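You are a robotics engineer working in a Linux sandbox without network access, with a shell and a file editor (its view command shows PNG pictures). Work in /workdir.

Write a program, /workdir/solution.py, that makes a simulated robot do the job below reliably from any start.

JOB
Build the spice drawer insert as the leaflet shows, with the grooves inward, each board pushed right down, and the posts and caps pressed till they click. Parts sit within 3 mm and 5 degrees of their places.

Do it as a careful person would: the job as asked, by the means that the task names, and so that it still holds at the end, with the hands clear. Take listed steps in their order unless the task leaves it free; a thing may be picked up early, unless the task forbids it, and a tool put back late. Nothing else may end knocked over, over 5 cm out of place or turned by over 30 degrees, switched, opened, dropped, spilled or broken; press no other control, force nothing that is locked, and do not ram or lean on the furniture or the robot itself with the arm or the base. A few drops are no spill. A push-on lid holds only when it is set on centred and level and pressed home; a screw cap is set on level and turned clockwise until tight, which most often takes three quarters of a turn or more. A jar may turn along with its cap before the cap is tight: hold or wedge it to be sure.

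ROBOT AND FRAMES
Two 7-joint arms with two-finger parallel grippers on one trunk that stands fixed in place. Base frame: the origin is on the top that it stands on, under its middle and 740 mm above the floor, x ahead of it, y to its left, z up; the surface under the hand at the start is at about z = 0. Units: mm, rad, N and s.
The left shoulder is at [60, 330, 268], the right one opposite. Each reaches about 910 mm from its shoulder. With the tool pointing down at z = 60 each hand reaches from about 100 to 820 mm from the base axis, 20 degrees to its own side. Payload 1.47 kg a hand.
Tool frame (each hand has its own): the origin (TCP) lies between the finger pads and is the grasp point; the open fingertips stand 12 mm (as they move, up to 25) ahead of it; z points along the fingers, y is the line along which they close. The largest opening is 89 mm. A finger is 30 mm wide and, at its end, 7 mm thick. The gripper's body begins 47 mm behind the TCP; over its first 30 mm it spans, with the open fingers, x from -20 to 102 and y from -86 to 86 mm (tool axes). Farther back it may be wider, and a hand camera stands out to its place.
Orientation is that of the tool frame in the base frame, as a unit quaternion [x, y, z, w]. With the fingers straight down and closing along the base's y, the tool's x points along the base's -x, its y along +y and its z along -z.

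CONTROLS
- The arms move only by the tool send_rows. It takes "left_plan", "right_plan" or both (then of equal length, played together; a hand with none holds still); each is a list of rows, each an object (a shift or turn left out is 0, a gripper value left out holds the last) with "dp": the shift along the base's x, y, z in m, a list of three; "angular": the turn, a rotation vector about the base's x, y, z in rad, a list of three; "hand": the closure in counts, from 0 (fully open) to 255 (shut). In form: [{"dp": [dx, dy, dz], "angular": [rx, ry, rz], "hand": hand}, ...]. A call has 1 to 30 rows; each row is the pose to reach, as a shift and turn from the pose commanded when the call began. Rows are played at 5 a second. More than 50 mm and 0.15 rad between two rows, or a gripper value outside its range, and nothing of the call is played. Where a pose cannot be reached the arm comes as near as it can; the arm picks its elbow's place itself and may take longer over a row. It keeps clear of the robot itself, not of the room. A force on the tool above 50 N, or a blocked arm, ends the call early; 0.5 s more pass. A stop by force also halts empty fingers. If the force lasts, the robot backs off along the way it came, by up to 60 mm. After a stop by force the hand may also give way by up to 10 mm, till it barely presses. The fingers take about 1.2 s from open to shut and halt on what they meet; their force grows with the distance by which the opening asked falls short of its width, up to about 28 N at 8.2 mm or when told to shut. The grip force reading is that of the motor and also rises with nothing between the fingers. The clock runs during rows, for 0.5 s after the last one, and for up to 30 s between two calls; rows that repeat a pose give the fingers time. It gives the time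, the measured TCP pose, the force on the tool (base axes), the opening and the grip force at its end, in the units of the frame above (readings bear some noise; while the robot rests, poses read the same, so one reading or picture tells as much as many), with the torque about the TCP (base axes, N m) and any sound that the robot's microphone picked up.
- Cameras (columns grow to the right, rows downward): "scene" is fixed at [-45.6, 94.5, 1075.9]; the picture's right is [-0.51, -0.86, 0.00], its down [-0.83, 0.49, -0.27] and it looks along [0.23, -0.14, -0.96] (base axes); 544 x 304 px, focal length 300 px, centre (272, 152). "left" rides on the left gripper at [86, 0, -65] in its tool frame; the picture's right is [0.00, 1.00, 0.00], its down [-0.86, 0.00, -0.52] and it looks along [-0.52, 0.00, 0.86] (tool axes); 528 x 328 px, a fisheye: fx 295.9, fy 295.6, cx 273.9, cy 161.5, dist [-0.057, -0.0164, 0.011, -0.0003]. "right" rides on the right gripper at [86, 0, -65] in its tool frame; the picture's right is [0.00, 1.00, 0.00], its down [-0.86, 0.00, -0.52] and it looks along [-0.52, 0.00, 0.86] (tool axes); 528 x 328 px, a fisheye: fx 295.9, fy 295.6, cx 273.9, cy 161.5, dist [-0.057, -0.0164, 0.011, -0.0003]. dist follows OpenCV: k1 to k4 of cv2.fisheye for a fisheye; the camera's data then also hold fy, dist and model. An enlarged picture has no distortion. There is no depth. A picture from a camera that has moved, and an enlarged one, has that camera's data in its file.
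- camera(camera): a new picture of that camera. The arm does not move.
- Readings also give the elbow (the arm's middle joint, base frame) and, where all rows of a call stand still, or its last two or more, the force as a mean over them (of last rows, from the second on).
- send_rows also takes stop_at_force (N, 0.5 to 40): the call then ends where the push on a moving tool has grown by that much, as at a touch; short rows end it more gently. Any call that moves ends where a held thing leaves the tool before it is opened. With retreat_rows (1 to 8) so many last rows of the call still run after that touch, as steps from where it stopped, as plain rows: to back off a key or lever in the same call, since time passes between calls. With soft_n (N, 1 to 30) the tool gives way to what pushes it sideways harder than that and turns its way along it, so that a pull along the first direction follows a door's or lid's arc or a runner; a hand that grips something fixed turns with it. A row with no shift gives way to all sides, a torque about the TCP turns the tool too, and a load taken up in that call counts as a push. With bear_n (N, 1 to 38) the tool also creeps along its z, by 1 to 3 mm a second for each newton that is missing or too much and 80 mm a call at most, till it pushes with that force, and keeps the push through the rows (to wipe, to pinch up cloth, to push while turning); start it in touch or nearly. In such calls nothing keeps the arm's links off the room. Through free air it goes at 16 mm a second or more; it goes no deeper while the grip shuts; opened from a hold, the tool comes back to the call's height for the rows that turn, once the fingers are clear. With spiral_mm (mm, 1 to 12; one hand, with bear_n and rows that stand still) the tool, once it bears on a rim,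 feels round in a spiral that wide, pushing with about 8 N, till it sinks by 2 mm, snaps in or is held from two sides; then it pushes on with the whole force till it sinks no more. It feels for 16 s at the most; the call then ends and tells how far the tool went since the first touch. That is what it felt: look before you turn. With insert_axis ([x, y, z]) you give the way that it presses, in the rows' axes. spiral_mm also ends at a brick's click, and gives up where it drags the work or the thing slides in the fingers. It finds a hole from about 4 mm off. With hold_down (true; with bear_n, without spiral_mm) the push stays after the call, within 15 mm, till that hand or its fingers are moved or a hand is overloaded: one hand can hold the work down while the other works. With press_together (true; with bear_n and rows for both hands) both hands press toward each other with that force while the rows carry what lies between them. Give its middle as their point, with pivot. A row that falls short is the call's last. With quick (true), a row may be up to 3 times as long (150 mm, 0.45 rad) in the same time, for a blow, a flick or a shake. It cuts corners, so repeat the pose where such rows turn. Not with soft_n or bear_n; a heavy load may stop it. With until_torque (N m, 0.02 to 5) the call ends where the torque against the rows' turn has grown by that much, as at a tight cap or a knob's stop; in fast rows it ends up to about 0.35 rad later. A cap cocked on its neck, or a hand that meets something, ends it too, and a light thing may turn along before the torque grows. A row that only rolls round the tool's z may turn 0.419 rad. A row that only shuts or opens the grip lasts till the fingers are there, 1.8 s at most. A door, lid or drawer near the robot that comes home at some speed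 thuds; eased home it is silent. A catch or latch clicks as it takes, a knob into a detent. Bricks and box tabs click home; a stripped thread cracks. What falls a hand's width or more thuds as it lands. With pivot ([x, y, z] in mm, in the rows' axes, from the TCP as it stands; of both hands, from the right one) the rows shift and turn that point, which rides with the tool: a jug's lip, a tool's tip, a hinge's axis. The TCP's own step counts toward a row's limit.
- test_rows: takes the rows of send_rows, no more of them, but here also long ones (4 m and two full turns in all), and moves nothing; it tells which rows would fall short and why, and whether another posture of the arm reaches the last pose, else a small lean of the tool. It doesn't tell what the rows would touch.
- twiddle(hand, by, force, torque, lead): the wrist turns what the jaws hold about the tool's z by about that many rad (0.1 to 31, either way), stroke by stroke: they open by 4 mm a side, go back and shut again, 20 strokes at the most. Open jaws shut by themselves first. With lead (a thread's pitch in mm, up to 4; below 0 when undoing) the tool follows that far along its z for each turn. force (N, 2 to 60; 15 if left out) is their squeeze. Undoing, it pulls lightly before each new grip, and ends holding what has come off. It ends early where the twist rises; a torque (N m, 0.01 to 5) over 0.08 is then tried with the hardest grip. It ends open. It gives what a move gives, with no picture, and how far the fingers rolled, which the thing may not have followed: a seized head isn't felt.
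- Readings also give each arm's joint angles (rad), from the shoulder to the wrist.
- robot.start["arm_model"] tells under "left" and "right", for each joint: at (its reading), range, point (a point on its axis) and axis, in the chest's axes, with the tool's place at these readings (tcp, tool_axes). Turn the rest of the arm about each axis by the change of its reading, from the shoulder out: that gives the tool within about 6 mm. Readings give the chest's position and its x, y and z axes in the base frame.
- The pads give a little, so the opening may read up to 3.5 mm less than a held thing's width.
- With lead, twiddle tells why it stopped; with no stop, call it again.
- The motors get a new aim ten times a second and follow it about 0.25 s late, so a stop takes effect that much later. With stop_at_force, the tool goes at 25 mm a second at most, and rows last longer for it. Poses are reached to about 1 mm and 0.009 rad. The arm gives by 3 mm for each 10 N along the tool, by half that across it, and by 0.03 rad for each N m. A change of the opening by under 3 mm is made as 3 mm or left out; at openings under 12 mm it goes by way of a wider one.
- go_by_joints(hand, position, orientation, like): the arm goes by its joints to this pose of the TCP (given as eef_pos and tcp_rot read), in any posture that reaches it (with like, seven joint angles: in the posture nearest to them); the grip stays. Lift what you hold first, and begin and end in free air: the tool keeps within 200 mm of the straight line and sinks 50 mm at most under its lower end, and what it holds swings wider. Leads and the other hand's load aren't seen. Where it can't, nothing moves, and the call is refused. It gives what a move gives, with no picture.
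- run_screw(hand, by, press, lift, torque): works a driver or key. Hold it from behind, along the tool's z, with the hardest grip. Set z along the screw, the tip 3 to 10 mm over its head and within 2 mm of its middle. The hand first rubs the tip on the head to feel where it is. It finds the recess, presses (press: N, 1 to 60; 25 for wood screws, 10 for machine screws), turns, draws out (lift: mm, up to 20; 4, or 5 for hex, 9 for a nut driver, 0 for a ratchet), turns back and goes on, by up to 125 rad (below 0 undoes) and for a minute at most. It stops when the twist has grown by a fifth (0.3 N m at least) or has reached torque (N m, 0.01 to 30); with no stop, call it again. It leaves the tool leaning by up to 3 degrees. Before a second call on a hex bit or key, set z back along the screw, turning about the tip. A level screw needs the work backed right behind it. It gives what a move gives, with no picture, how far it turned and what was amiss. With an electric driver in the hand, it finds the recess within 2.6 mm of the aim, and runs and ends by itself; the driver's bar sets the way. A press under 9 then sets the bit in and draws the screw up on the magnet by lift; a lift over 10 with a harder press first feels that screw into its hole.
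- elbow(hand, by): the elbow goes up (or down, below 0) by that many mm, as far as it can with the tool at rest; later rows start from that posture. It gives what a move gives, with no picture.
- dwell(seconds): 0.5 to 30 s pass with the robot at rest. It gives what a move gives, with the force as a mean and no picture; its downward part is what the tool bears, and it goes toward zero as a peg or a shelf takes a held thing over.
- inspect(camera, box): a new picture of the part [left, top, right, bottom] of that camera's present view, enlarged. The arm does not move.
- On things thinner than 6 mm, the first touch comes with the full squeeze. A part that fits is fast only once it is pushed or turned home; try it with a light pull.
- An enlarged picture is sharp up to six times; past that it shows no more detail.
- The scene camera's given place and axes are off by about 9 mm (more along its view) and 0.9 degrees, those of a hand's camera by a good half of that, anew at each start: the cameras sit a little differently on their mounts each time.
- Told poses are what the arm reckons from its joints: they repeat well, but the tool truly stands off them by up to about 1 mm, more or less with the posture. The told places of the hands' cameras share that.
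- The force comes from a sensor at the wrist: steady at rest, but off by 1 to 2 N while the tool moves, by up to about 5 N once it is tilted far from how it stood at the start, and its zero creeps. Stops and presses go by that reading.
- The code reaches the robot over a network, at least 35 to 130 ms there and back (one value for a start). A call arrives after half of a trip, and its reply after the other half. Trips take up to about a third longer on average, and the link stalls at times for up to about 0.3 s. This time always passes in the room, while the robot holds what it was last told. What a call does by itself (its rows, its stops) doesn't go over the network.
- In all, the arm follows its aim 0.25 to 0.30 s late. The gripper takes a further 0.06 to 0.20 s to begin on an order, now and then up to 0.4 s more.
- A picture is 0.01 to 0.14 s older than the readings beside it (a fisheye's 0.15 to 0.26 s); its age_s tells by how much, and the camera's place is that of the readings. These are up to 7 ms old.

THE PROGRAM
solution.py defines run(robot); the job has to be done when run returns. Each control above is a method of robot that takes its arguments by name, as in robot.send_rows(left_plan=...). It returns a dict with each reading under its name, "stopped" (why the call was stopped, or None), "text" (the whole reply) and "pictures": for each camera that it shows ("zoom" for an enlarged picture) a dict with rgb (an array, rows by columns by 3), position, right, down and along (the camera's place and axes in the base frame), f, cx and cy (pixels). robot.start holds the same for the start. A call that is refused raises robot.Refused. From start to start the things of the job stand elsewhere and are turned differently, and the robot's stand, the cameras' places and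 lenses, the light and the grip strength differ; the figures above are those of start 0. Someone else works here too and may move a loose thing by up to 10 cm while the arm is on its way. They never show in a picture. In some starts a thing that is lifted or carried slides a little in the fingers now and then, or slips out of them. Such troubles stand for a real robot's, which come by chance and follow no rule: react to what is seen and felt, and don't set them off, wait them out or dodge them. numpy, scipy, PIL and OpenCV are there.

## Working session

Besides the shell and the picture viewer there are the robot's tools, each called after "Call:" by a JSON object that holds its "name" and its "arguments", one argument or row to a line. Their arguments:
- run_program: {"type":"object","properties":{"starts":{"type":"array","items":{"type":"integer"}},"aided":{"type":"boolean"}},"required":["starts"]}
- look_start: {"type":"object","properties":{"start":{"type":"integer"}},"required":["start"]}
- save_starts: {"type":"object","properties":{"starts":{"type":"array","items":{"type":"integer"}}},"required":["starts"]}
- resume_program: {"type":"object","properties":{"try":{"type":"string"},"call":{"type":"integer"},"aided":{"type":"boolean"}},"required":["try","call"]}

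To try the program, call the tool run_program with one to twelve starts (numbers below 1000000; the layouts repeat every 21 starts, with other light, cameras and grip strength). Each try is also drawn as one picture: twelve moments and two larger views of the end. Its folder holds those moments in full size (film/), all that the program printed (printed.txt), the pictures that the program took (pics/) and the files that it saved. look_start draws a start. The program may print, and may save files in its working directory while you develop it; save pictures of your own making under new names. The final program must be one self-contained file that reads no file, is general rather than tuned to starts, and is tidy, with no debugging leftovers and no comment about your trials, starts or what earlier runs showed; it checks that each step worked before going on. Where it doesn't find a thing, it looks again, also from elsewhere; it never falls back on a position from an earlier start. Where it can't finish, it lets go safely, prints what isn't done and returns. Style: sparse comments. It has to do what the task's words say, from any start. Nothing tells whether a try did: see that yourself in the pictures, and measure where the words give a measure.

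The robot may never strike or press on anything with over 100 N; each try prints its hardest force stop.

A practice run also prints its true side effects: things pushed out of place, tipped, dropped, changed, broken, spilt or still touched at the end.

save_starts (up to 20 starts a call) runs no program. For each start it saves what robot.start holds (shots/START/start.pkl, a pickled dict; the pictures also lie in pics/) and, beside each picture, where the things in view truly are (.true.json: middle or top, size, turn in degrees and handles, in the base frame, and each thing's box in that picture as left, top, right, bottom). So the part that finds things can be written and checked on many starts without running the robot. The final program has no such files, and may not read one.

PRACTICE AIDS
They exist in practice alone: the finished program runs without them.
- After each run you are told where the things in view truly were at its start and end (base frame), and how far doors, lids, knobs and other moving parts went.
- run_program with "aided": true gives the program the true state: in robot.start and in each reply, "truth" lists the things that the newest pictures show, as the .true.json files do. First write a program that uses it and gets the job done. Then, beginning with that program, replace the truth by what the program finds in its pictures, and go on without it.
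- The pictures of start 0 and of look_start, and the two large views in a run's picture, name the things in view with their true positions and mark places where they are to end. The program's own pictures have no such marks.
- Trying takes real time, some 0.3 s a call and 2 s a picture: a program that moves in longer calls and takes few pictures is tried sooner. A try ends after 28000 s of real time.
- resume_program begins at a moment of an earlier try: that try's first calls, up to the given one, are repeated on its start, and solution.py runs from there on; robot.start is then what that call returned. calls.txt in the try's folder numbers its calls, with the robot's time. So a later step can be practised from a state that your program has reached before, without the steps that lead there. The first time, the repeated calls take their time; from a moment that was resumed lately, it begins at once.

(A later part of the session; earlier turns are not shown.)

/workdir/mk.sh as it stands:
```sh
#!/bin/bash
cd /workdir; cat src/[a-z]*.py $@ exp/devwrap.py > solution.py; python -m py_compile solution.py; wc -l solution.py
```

```bash
cd /workdir && sed -n 481,960p src/f_job.py
```

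```text
        else:
            raise Lost(f'a {kind.name} does not show clearly')
        arm.open_to(grasp.opening)
        if not near(arm.aim, T, 120, 15):
            self.go(arm, moved(T, dz=HOVER))
        self.loose.remove(thing)
        self.grasp(arm, thing, grasp)
        arm.follow([moved(arm.aim, dz=30)], 8)
        return arm

    def grasp(self, arm, thing, grasp, **options):
        """Goes down on the thing and shuts the fingers on it."""
        T = thing.pose @ grasp.pose
        arm.follow([moved(T, dz=42)])
        arm.follow([T], 5, stop_at_force=6)
        if not near(arm.pose, T, 3, 2):
            raise Lost(f'the fingers met something on the way to a {thing.kind.name}')
        pose = frame((inv(arm.pose) @ T)[:3, 3]) @ inv(grasp.pose)
        if grasp.width > 45:
            arm.open_to(grasp.width - grasp.slack - 9)
        if arm.width > grasp.width - grasp.slack - 6:
            arm.shut(**options)
        log('grip', thing.kind.name, round(grasp.width, 1), arm.width, (inv(arm.pose) @ T)[:3, 3], arm.force)
        if not -4.5 - grasp.slack < arm.width - grasp.width < 1.5 + grasp.slack:
            raise Lost(f'the fingers did not close on a {thing.kind.name}')
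        arm.load = Thing(thing.kind, moved(pose, dy=-pose[1, 3]))

    def touch(self, arm, thing, points, depth, shift=(0, 0, 0)):
        """Takes the shut fingertips to a point on the thing, or up to a depth below it, with room for the shift.

        Gives the tool pose that has them at that point.
        """
        others, tips = self.relief(but=thing), []
        for (k, point), yaw, lean in itertools.product(enumerate(points), range(0, 360, 15), (0, 10, -10, 20, -20)):
            T = frame(point, wrist(yaw, lean)) @ frame((14 * np.sign(lean), 0, -TIP))
            if arm.strain(T) < np.inf:
                P = arm.points(T, 0)
                tips.append((k / 2 + abs(lean) / 4 + others.crowding(P) + others.crowding(P + shift), moved(T, dz=8), T))
        goal = self.hover(arm, tips, np.eye(4), 0, 35, 0).tag
        arm.shut()
        self.lower(arm, moved(goal, dz=-depth), 4)
        return goal

    def ways_out(self, thing, headings, lengths):
        """The shifts, by their headings from the thing's own, that nothing blocks; first those after which it is best taken.

        A lying post would roll if it went far to the side.
        """
        kind, relief, P, ways = thing.kind, self.relief(but=thing), skin(thing.boxes(), 6) + (0, 0, 2), []
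        for heading, length in itertools.product(headings, lengths):
            shift = rot('z', yaw_of(thing.pose) + heading) @ (length, 0, 0)
            blocked = [(relief.depths(P + t * shift, 2) > 0).mean() for t in (0, 0.4, 0.7, 1)]
            rolls = kind is LYING and length * abs(np.sin(np.radians(heading))) > 31
            if max(blocked) < blocked[0] + 0.03 and not rolls and self.inland(thing.pose[:3, 3], shift):
                poses = [(0, moved(thing.pose, *shift) @ turn, thing) for turn in kind.turns[::3]]
                ease = min((choice.cost + grasp.cost for arm, grasp in itertools.product(self.arms, kind.grasps[::1 + len(kind.grasps) // 50])
                            for choice in self.holds(arm, relief, poses, grasp)), default=30)
                room = min(self.room(thing.pose[:3, 3] + shift, relief), 150)
                ways.append((ease - room / 10 + length / 30 + 8 * self.tried['drag', heading], heading, shift))
        return [way[1:] for way in sorted(ways, key=lambda way: way[0])]

    def drag(self, thing):
        """Moves a part with the shut fingertips to where a hand can take it more easily; False if there is no such way.

        What lies flat is pulled along under them, and a board that stands or leans is pushed by its end.
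        """
        kind, (middle, half) = thing.kind, thing.boxes()[0]
        pushed = not isinstance(kind, Small) and not (isinstance(kind, Fallen) and kind.flat and kind.square)
        ways = self.ways_out(thing, (0, 180), (65,)) if pushed else self.ways_out(thing, range(0, 360, 30), (25, 55, 85))
        arms = sorted(self.arms, key=lambda arm: abs(norm(middle[:3, 3] - arm.shoulder) - 480))
        for (heading, shift), arm in itertools.product(ways[:3] if self.tried['drag'] < 5 else [], arms):
            if pushed:
                points = apply(middle, [((half[0] + 22) * (1 if heading else -1), 0, z) for z in (0, -8, 8, -15, 15)])
            else:
                points = apply(thing.pose, summit(kind) + [(x * half[0], y, 0) for x in (0, 0.5, -0.5) for y in (0, 4, -4)])
            try:
                self.touch(arm, thing, points, -2 if pushed else 10, shift * (1 + 0.1 * pushed))
            except Trouble:
                self.withdraw()
                continue
            log('drag', kind.name, thing.pose[:3, 3], pushed, heading, shift)
            self.tried.update(['drag', ('drag', heading)])
            with contextlib.suppress(Short):
                if pushed:
                    arm.follow([moved(arm.aim, *(1.1 * shift))], 5, stop_at_force=12)
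                else:
                    arm.send([arm.aim] * 2, bear_n=8)
                    arm.follow([moved(arm.aim, *shift)], 4, bear_n=8)
            log('dragged', arm.pose[:3, 3], arm.force)
            arm.follow([moved(arm.aim, *(-0.05 * shift * pushed + (0, 0, 5)))])
            arm.rise(55)
            thing.pose = moved(thing.pose, *shift)
            return True
        return False

    @staticmethod
    def room(point, relief):
        """How far the point is from all that rises above a finger's reach, with low things counting as farther off."""
        P = grid(around(frame(point), 150), 6.0, point[2]).reshape(-1, 3)
        heights = relief.depths(P, 2)
        return np.min(norm(P - point) * (1 + 60 / heights.clip(1)), where=heights > 3, initial=150)

    def hover(self, arm, targets, grip, opening, height, hand=None):
        """Takes the hand to a height above the target that suits best, and gives that choice."""
        relief = self.relief()
        self.park(self.arms[arm is self.left])
        for _ in range(2):
            choices = self.ranked(arm, relief, targets, grip, opening)
            for choice in choices[:12] + choices[12::len(choices) // 12 + 1]:
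                if self.approach(arm, choice.tool, opening, arm.load, relief):
                    self.above(arm, choice.tool, height, hand, hand)
                    arm.clicked = False
                    return choice
            self.home(arm)
        raise Trouble(f'the {arm.name} hand cannot get to its place')

    def bring(self, arm, targets, height):
        arm.load.doubt = 1
        return self.hover(arm, targets, inv(arm.load.pose), arm.width + 9, height).tag

    def seats(self, kind, seat):
        return [(0, self.base @ seat @ turn, seat @ turn) for turn in kind.turns]

    def spots(self, kind, near_to, count, cork=True):
        """Free places for a part, each in twelve turns: on the cork or on the table, whichever is wished for first."""
        relief, body = self.relief(), skin(posed(kind.rest, kind.body), 8)
        body = np.concatenate([body + (x, y, 2) for x, y in rect(18, 18)] + [body + (0, 0, 2)])
        inner = [self.base @ flat(x, y) for y in (0, 45, -45) for x in (0, 50, -50, 85, -85)]
        outer = sorted((flat(x, y) for x in range(180, 520, 40) for y in range(-660, 330, 40)), key=lambda T: norm(gap(T, near_to)[0]))
        poses = (T @ flat(0, 0, yaw) for T in (inner + outer if cork else outer + inner) for yaw in range(0, 360, 30))
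        free = (T @ kind.rest for T in poses if relief.depth(apply(T, body * (1, 1, 0) + (0, 0, 2)), 2) < 0)
        return list(itertools.islice(free, count))

    def places(self, kind, near_to):
        """Targets for setting a part down as it is."""
        spots = self.spots(kind, near_to, 300, cork=isinstance(kind, Small))
        return [(k / 24, T, resting(kind, T)) for k, T in enumerate(spots)]

    def align(self, arm, seat, height):
        """Brings the load to a height above its seat, going by what the camera shows; gives the tool's final goal."""
        for _ in range(3):
            view, load = arm.look(), arm.load
            if not self.track(view.without(load)):
                raise Lost('the base is not where it was')
            if load.kind in BOARDS:
                T, share = fit([view], load.kind.held, view.tool @ load.pose, LEVEL, (3, 1.5, 0.8, 0.5))
                log('in hand', *gap(load.pose, inv(view.tool) @ T) * np.array([[1], [1000]]), round(share, 2), data=(load.kind.name, load.pose))
                if share > 0.6:
                    load.pose = inv(view.tool) @ T
            goal = self.base @ seat @ inv(load.pose)
            d, w = gap(arm.pose, moved(goal, dz=height))
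            log('align', d, 1000 * w)
            if np.abs(d).max() > 3:
                arm.follow([at_height(goal, arm.aim[2, 3])], 15)
                if arm.follow([moved(goal, dz=height)], 5, stop_at_force=3):
                    raise Trouble(f'a {load.kind.name} met something above its seat')
                continue
            step = np.r_[d, w] * (np.abs(np.r_[d, w]) > (0.75, 0.75, 3, 0.007, 0.007, 0.0055))
            if not step.any():
                break
            arm.send([nudged(arm.aim, step)])
        return moved(arm.aim, dz=goal[2, 3] - arm.pose[2, 3])

    def lower(self, arm, goal, force):
        """Goes down toward the goal until something resists; gives the height that is left."""
        arm.follow([moved(goal, dz=-2)], 5, stop_at_force=force)
        log('lower', round(arm.pose[2, 3] - goal[2, 3], 1), arm.force, arm.torque, arm.clicked)
        return arm.pose[2, 3] - goal[2, 3]

    def rub(self, arm, middle, radius, start):
        """Rubs the load round a circle on what it rests on."""
        middle = at_height(middle, arm.pose[2, 3] - 3)
        arm.send([middle] + [moved(middle, *(rot('z', start + a) @ (radius, 0, 0))) for a in range(0, 361, 30)] + [middle])
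        log('rub', radius, round(middle[2, 3] + 3 - arm.pose[2, 3], 1), arm.force)

    def sink(self, arm, kind, goal):
        """Lowers a post or a cap to its catch, rubbing it round in growing circles while it rests on the rim."""
        for k, (radius, start) in enumerate(RUBS):
            height = self.lower(arm, goal, 5)
            if height < kind.rim - 3.5 or arm.clicked:
                return True
            if height > kind.rim + 3:
                break
            goal = goal if k else at_height(arm.aim, goal[2, 3])
            self.rub(arm, goal, radius, start)
        return False

    def slide(self, arm, goal, axes):
        """Lowers a board in its grooves. From each ledge that it comes to rest on, it hops to the sides until it passes."""
        height, k = self.lower(arm, goal, 8), 0
        while height > 18 and k < len(HOPS):
            aside = moved(goal, *(axes[:, :2] @ HOPS[k]))
            lifted = at_height(aside, arm.pose[2, 3] + 3)
            arm.send([at_height(arm.aim, lifted[2, 3]), lifted, lifted])
            log('hop', HOPS[k])
            ledge, height, k = height, self.lower(arm, aside, 8), k + 1
            if height < ledge - 5:
                goal, k = aside, 0
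        return height <= 18

    def yielded(self, arm, dz, drift=np.zeros(2)):
        """Moves up or down a little, against a drift or a force to the side, so that what is pressed stays upright."""
        side = arm.force[:2] / 2.5 * (np.abs(arm.force[:2]) > 2) - drift * (np.abs(drift) > 1)
        arm.send([moved(arm.aim, *side.clip(-1.2, 1.2), dz)])

    def press(self, arm, force, lowest):
        """Presses down in steps up to the force, or only lightly once there has been a click."""
        start = arm.pose
        for _ in range(20):
            force = min(force, 15) if arm.clicked else force
            if arm.force[2] > force - 2 or arm.pose[2, 3] < lowest:
                break
            try:
                self.yielded(arm, -np.clip((force - arm.force[2]) / 8, 1.2, 2.2), gap(start, arm.pose)[0][:2])
            except Trouble:
                if not arm.clicked:
                    raise
            log('press', round(arm.pose[2, 3], 1), arm.force, arm.clicked, gap(start, arm.pose)[0][:2])

    def release(self, arm, height=70):
        arm.load = None
        for _ in range(3):
            if arm.force[2] > 8:
                self.yielded(arm, (arm.force[2] - 3) / 5)
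        arm.open_to(min(arm.width + 9.5, OPEN))
        arm.rise(height)

    def put_down(self, arm, targets=None):
        """Sets the load down on one of the targets, or as it is on a free place close by."""
        kind = arm.load.kind
        choice = self.hover(arm, targets or self.places(kind, arm.pose), inv(arm.load.pose), arm.width + 9, 45)
        if self.lower(arm, moved(choice.tool, dz=-18), 2.5) > 55:
            raise Trouble(f'a {kind.name} met something on its way down')
        if not isinstance(kind, Small):
            self.press(arm, 10, choice.tool[2, 3] - 20)
        if isinstance(kind, Fallen) and kind.inverted:
            self.release(arm, 12)
            arm.follow([moved(arm.aim, *(35 * arm.aim[:3, 1] + (0, 0, 12)))], 5, hand=40)
            raise Lost(f'a {kind.name} that was upside down has been laid flat')
        self.loose.append(choice.tag)
        self.release(arm)

    def hand_over(self, giver):
        """Turns a board that is held by its edges upright in the air, where the other hand takes it by its faces."""
        taker, board, held = self.arms[giver is self.left], giver.load.kind.board, giver.load.pose @ giver.load.kind.straight
        point = np.array([390, -230 * giver.side, 220])
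        out = np.degrees(np.arctan2(*(point - giver.shoulder)[1::-1]))
        self.go(giver, max((frame(point, wrist(out - roll, 0, roll)) for roll in (90, -90)), key=lambda T: (T @ held)[2, 2]))
        thing = astray(board, giver.pose @ held)
        grasps = [Grasp(abs(x) / 30, pinch((x, 0, board.height - 10), yaw, 0), board.width, 28, 1)
                  for x in np.arange(-70, 71, 10) for yaw in (0, 180) if norm(apply(thing.pose, (x, 0, 0))[:2] - point[:2]) > 58]
        try:
            giver.parked = True
            grasp = self.hover(taker, [(g.cost, thing.pose @ g.pose, g) for g in grasps], np.eye(4), 28, 110, 28).tag
        finally:
            giver.parked = False
        self.grasp(taker, thing, grasp, soft_n=4)
        giver.load = None
        giver.open_to(giver.width + 20)
        giver.follow([giver.aim @ frame((0, 0, -100))], 14)
        return taker

    def recover(self, thing):
        """Takes up a board that lies astray and sets it down upright, or at least flat in the open."""
        kind = thing.kind
        arm = self.pick(kind, self.lifted(thing))
        if kind.flat and kind.square and arm.width > kind.board.height - 5 and self.tried['hand over'] < 3:
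            self.tried['hand over'] += 1
            arm = self.hand_over(arm)
        self.put_down(arm)

    def stand_post(self):
        """Lifts a lying post and stands it on the base's cork, or lays it there if the hand cannot turn it up."""
        targets = [(k / 50, T @ LYING.upright, Thing(STANDING, T)) for k, T in enumerate(self.spots(STANDING, self.base, 36))]
        targets += [(20, T, Thing(LYING, T)) for T in self.spots(LYING, self.base, 12)]
        self.put_down(self.pick(LYING, targets), targets)

    def level(self, arm):
        """Rests a board on a flat place, which levels it in the fingers, and lets go if it has slid far in them."""
        kind = arm.load.kind
        choice = self.hover(arm, [(k / 12, T, None) for k, T in enumerate(self.spots(kind, arm.pose, 72))],
                            inv(arm.load.pose), arm.width + 9, 45)
        self.lower(arm, moved(choice.tool, dz=-6), 7)
        for _ in range(3):
            self.press(arm, 16, choice.tool[2, 3] - 12)
        if arm.force[2] < 9:
            raise Trouble('a board did not come to rest')
        held = arm.pose @ arm.load.pose
        T = flat(held[0, 3], held[1, 3], yaw_of(held), choice.part[2, 3])
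        log('levelled', round(held[2, 3] - T[2, 3], 1))
        if abs(held[2, 3] - T[2, 3]) > 6:
            self.loose.append(Thing(kind, T, doubt=-5))
            return self.release(arm)
        arm.load = Thing(kind, inv(arm.pose) @ T)
        arm.rise(20)

    @contextlib.contextmanager
    def fitting(self, arm, thing):
        """Lists the thing as fitted once it has left the fingers; one that slips out may well have dropped into its seat."""
        try:
            yield
        finally:
            if not arm.load:
                self.fitted.append(thing)

    def fit_board(self, kind, seat):
        if self.busy() and self.busy().load.doubt:
            self.level(self.busy())
        arm = self.pick(kind, self.seats(kind, seat))
        thing = Thing(kind, self.bring(arm, self.seats(kind, seat), 95), doubt=1)
        goal = self.align(arm, thing.pose, 70)
        goal = Entry(arm, goal).run()
        with self.fitting(arm, thing):
            if not self.slide(arm, goal, (self.base @ thing.pose)[:3, :3]):
                raise Trouble(f'a {kind.name} stuck on its way down')
            self.press(arm, 14, goal[2, 3] - 4)
            thing.doubt = abs(arm.pose[2, 3] - goal[2, 3]) > 1.2 or arm.force[2] < 8
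            self.release(arm)

    def fit_small(self, kind, seat):
        """Presses a post into its socket, or a cap onto its post."""
        arm = self.busy()
        if arm and arm.load.doubt:
            self.put_down(arm)
        for _ in range(4):
            if kind is STANDING and not any(thing and thing.kind is kind for thing in self.loose + [arm.load for arm in self.arms]):
                self.stand_post()
        arm = self.pick(kind, self.seats(kind, seat))
        thing = Thing(kind, self.bring(arm, self.seats(kind, seat), kind.rim + 45), doubt=3)
        with self.fitting(arm, thing):
            goal = self.align(arm, thing.pose, kind.rim + 4)
            if not self.sink(arm, kind, goal):
                raise Trouble(f'a {kind.name} did not go in')
            self.press(arm, 40, goal[2, 3] - kind.give)
            if not arm.clicked and arm.force[2] < 5:
                raise Lost(f'a {kind.name} found no seat')
            self.release(arm)
            thing.doubt *= not arm.clicked

    def press_home(self, thing):
        """Presses a part that may not be home with the shut fingertips, which also feel whether it is there at all."""
        arm, kind, board = self.right, thing.kind, thing.kind in BOARDS
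        goal = self.touch(arm, thing, apply(self.base @ thing.pose, [summit(kind)]), 0)
        seated = arm.pose[2, 3] < goal[2, 3] + 6 or not board and self.sink(arm, kind, goal)
        touched = arm.aim
        if seated:
            self.press(arm, 22 if board else 47, goal[2, 3] - 4)
        height, force = arm.pose[2, 3] - goal[2, 3], arm.force[2]
        log('home', kind.name, round(height, 1), force, arm.clicked)
        arm.follow([touched], 4)
        arm.rise(60)
        if not arm.clicked and (not seated or force < 10):
            self.tried['miss'] += 1
            if self.tried['miss'] % 2 == 0:
                self.fitted.remove(thing)
            raise Lost(f'a {kind.name} was not felt on its seat')
        if not arm.clicked and (height > 2.5 or force < (18 if board else 42)):
            raise Trouble(f'a {kind.name} is not home')
        thing.doubt = 0 if arm.clicked else thing.doubt - 1

    def roomiest(self, arm):
        """The pose close by to which the base can slide to have its corners farthest from the arm's column, or None."""
        relief = Relief(self.ground, [b for thing in self.loose for b in thing.boxes()])
        rim = skin([box((-150, -110, 6), (150, 110, 6))], 5)
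        rim = rim[~within(np.eye(4), rim, 149, 109)]

        def worth(T):
            room = norm(apply(T, np.c_[SOCKETS, np.zeros(4)])[:, :2] - arm.shoulder[:2]).min()
            return min(room, 150) - 0.1 * norm(gap(self.base, T)[0])

        def clear(T):
            return (relief.depth(apply(T, rim), 6) < 0 and relief.depth(apply(T, rim * (1, 1, 2)), 12) < 0
                    and all(relief.depth(apply(blend(self.base, T, t), rim), 2) < 0 for t in (0.5, 0.75)))

        poses = [moved(self.base, *shift) for shift in grid((-44, 45, -44, 45), 4.0, 0.0).reshape(-1, 3) if norm(shift) < 45]
        better = [T for T in poses if worth(T) > worth(self.base) + 10]
        log('room', round(worth(self.base)))
        return next(filter(clear, sorted(better, key=worth, reverse=True)), None)

    def make_room(self, arm):
        """Slides the base a little under the fingertips where a corner lies too close to the arm's column."""
        goal, relief = self.roomiest(arm), self.relief()
        for _ in range(0 if goal is None else 3):
            shift, hands = gap(self.base, goal)[0], []
            if norm(shift) < 7:
                break
            for x, yaw in itertools.product((0, 35, -35), range(-180, 180, 30)):
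                T = frame(apply(self.base, (x, 0, tip_reach(OPEN) + 3)), wrist(yaw))
                hands.append((abs(x) / 10 + relief.crowding(arm.points(T, OPEN) + shift), T, None))
            self.lower(arm, moved(self.hover(arm, hands, np.eye(4), OPEN, 12, OPEN).tool, dz=-6), 3)
            arm.send([arm.aim] * 3, bear_n=20)
            arm.follow([moved(arm.aim, *shift)], 4, bear_n=20)
            self.base = moved(self.base, *shift)
            arm.rise(30)
            self.find_base(self.overlook(arm, 0))
            log('slid', shift, gap(goal, self.base))
        self.settled = self.base

    def withdraw(self):
        """Lifts the hands out of whatever they were doing, the empty one first."""
        for arm in sorted(self.arms, key=lambda arm: arm.load is not None):
            if not arm.parked:
                if not arm.load:
                    arm.open_to(min(arm.width + 10, OPEN))
                arm.rise(np.clip((170 if arm.load else 330) - arm.aim[2, 3], 5, 90))

    def persist(self, action):
        """Does the action, and after a setback looks round as need be and does it again."""
        lost = False
        for k, turn in enumerate(TURNS):
            try:
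                if k:
                    self.withdraw()
                if lost or k % 3 == 0 < k and self.ready:
                    self.take_stock(turn)
                if k % 4 == 0 < k and self.busy():
                    self.put_down(self.busy())
                return action(turn)
            except Trouble as why:
                print('setback:', why)
                log('SETBACK', why)
                trouble, lost = why, isinstance(why, Lost) and self.ready
                if not isinstance(why, Stuck):
                    places = [arm.pose[:2, 3] for arm in self.arms if not arm.parked]
                    self.trail = places + [p for p in self.trail[:3] if all(norm(p - q) > 50 for q in places)]
        raise trouble

    def step(self):
        if self.fitted and self.fitted[-1].doubt:
            return self.press_home(self.fitted[-1])
        for thing in [self.busy().load] if self.busy() else self.loose[:]:
            if isinstance(thing.kind, Fallen):
                with contextlib.suppress(Stuck):
                    return self.recover(thing)
        if not self.busy() and not near(self.base, self.settled, 15, 5):
            self.settled = self.base
            self.make_room(self.right)
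        kind, seat = STEPS[len(self.fitted)]
        (self.fit_board if kind in BOARDS else self.fit_small)(kind, seat)
        self.tried.clear()

    def undone(self):
        return STEPS[sum(not thing.doubt for thing in self.fitted):]

    def build(self):
        if not self.ready:
            self.wake()
            self.persist(self.get_to_know)
        self.ready = True
        for _ in range(4 * len(STEPS)):
            if self.undone():
                self.persist(lambda _: self.step())

    def finish(self):
        """Sets down what is still held, takes the hands away and says what is left to do."""
        for action in (self.withdraw, lambda: self.busy() and self.put_down(self.busy()),
                       lambda: self.park(self.left), lambda: self.park(self.right)):
            with contextlib.suppress(Trouble):
                action()
        left = collections.Counter(kind.name for kind, _ in self.undone())
        print('not fitted: ' + ', '.join(f'{n} x {name}' for name, n in left.items()) if left else 'the insert is built')


def run(robot):
    job = Job(robot)
    try:
        job.build()
    except Trouble as why:
        print('gave up:', why)
        log('TROUBLE', why)
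    job.finish()
```

```bash
cd /workdir && ./mk.sh && timeout 250 python -u exp/smoke.py runs/024_start9 82 2>&1 | tail -5; cat exp/devwrap.py
```

```text
2226 solution.py
ok 17 692 calls 10 s


# ---- dev wrapper
import pickle as _pk, time as _tm
np.set_printoptions(precision=2, suppress=True, linewidth=220, legacy='1.25')
class _Rec:
    def __init__(s, robot):
        s._r=robot; s.start=robot.start; s.Refused=robot.Refused; s._f=open('calls.pkl','wb'); s._n=0; s._t=0
        s._log=open('log.txt','w'); s._d=open('data.pkl','wb'); s._truth=None
        _pk.dump(('start',{},s._pack(robot.start)),s._f)
    def _pack(s,r):
        r=dict(r); r['pictures']={k:dict(p,rgb=cv2.imencode('.png',p['rgb'])[1]) for k,p in (r.get('pictures') or {}).items()}
        return r
    def __getattr__(s,name):
        fn=getattr(s._r,name)
        def call(**kw):
            s._n+=1
            try: r=fn(**kw)
            except s.Refused as e:
                _pk.dump((name,kw,str(e)),s._f); s._f.flush(); log('refused',name,e); raise
            s._t=r.get('t',s._t); s._truth=r.get('truth') or s._truth
            if r.get('stopped') and 'as much as was asked' not in r['stopped']: log('STOP',r['stopped'])
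            for l in r['text'].split('\n'):
                if name!='test_rows' and ('heard' in l or 'leant' in l or 'out of reach' in l): log('   ',l)
            _pk.dump((name,kw,s._pack(r)),s._f); s._f.flush()
            return r
        return call
def log(*a,data=None):
    print(REC._n,'%.0fs'%REC._t,*a,file=REC._log,flush=True)
    if data is not None: _pk.dump((REC._n,a[0],data,{k:(c.mount.copy(),c.table) for k,c in _CAMS.items()}),REC._d); REC._d.flush()
_CAMS={}
_init=Arm.__init__
def _arm_init(self,robot,name): _init(self,robot,name); _CAMS[name]=self.camera
Arm.__init__=_arm_init
_run=run
def run(robot):
    global REC
    REC=_Rec(robot); t=_tm.time(); c=_tm.process_time()
    try: _run(REC)
    finally: log('real %.0f s, cpu %.0f s'%(_tm.time()-t,_tm.process_time()-c))
import base64 as _b64, zlib as _zl
_KINDS=[STANDING,LYING,CAP,*BOARDS]
def _things(l): return [(-1-BOARDS.index(t.kind.board),t.pose@t.kind.body[0][0]@inv(t.kind.board.body[0][0])) if isinstance(t.kind,Fallen) else (_KINDS.index(t.kind),t.pose) for t in l]
def _thing(k,T): return astray(BOARDS[-1-k],T) if k<0 else Thing(_KINDS[k],T)
def _state(job):
    return dict(n=REC._n,settled=job.settled,base=job.base,ground=job.ground,loose=_things(job.loose),fitted=_things(job.fitted),doubt=job.fitted[-1].doubt if job.fitted else 0,trail=job.trail,
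        arms=[dict(camera=dict(a.camera.__dict__),**{k:getattr(a,k) for k in ('offset','looks','aim','parked','pose','shoulder')}) for a in job.arms])
_step=Job.step
def _ck(self,*a):
    if not any(x.load for x in self.arms) and len(self.fitted)<len(STEPS):
        open('ck_%d.txt'%REC._n,'wb').write(_b64.b64encode(_zl.compress(_pk.dumps(_state(self)))))
    if len(self.fitted)<len(STEPS): log('STEP',len(self.fitted),STEPS[len(self.fitted)][0].name)
    return _step(self,*a)
Job.step=_ck
if 'RESUME' in globals():
    def _prep(self):
        s=_pk.loads(_zl.decompress(_b64.b64decode(RESUME[min(RESUME,key=lambda t:abs(t-REC.start.get('t',0)))]))); REC._n=s['n']
        self.base,self.ground=s['base'],s['ground']; self.settled=s.get('settled',s['base'])
        self.loose=[_thing(k,T) for k,T in s['loose']]; self.fitted=[Thing(_KINDS[k],T) for k,T in s['fitted']]
        if self.fitted: self.fitted[-1].doubt=s.get('doubt',3*(s['n']==1025))
        self.trail=s.get('trail',[])
        for a,d in zip(self.arms,s['arms']): a.camera.__dict__.update(d.pop('camera')); a.__dict__.update(d)
        _pk.dump(('skip',s['n'],None),REC._f)
    _build=Job.build
    def _b(self): _prep(self); self.ready=True; _build(self)
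    Job.build=_b
    _init2=Arm.__init__
    def _arm_init2(self,robot,name):
        robot.start.setdefault('arm_model',{k:{'point':[[0,0,0]]} for k in ('left','right')}); robot.start.setdefault('chest position',[0,0,0])
        _init2(self,robot,name)
    Arm.__init__=_arm_init2
_look=Arm.look
def _look2(arm):
    v=_look(arm); tr=REC._truth
    if arm.load and tr:
        T=v.tool@arm.load.pose; k=arm.load.kind; c=apply(T@k.body[0][0],(0,0,0))
        t=min(tr,key=lambda t:norm(np.array(t['centre'])-c)); d=np.array(t['centre'])-c
        if norm(d)<40: log('held',k.name,np.round(d@v.tool[:3,:3]).astype(int),'yaw',round(wrap(t['yaw']-yaw_of(T),90)),'tilt',t['tilt'])
    return v
Arm.look=_look2
```

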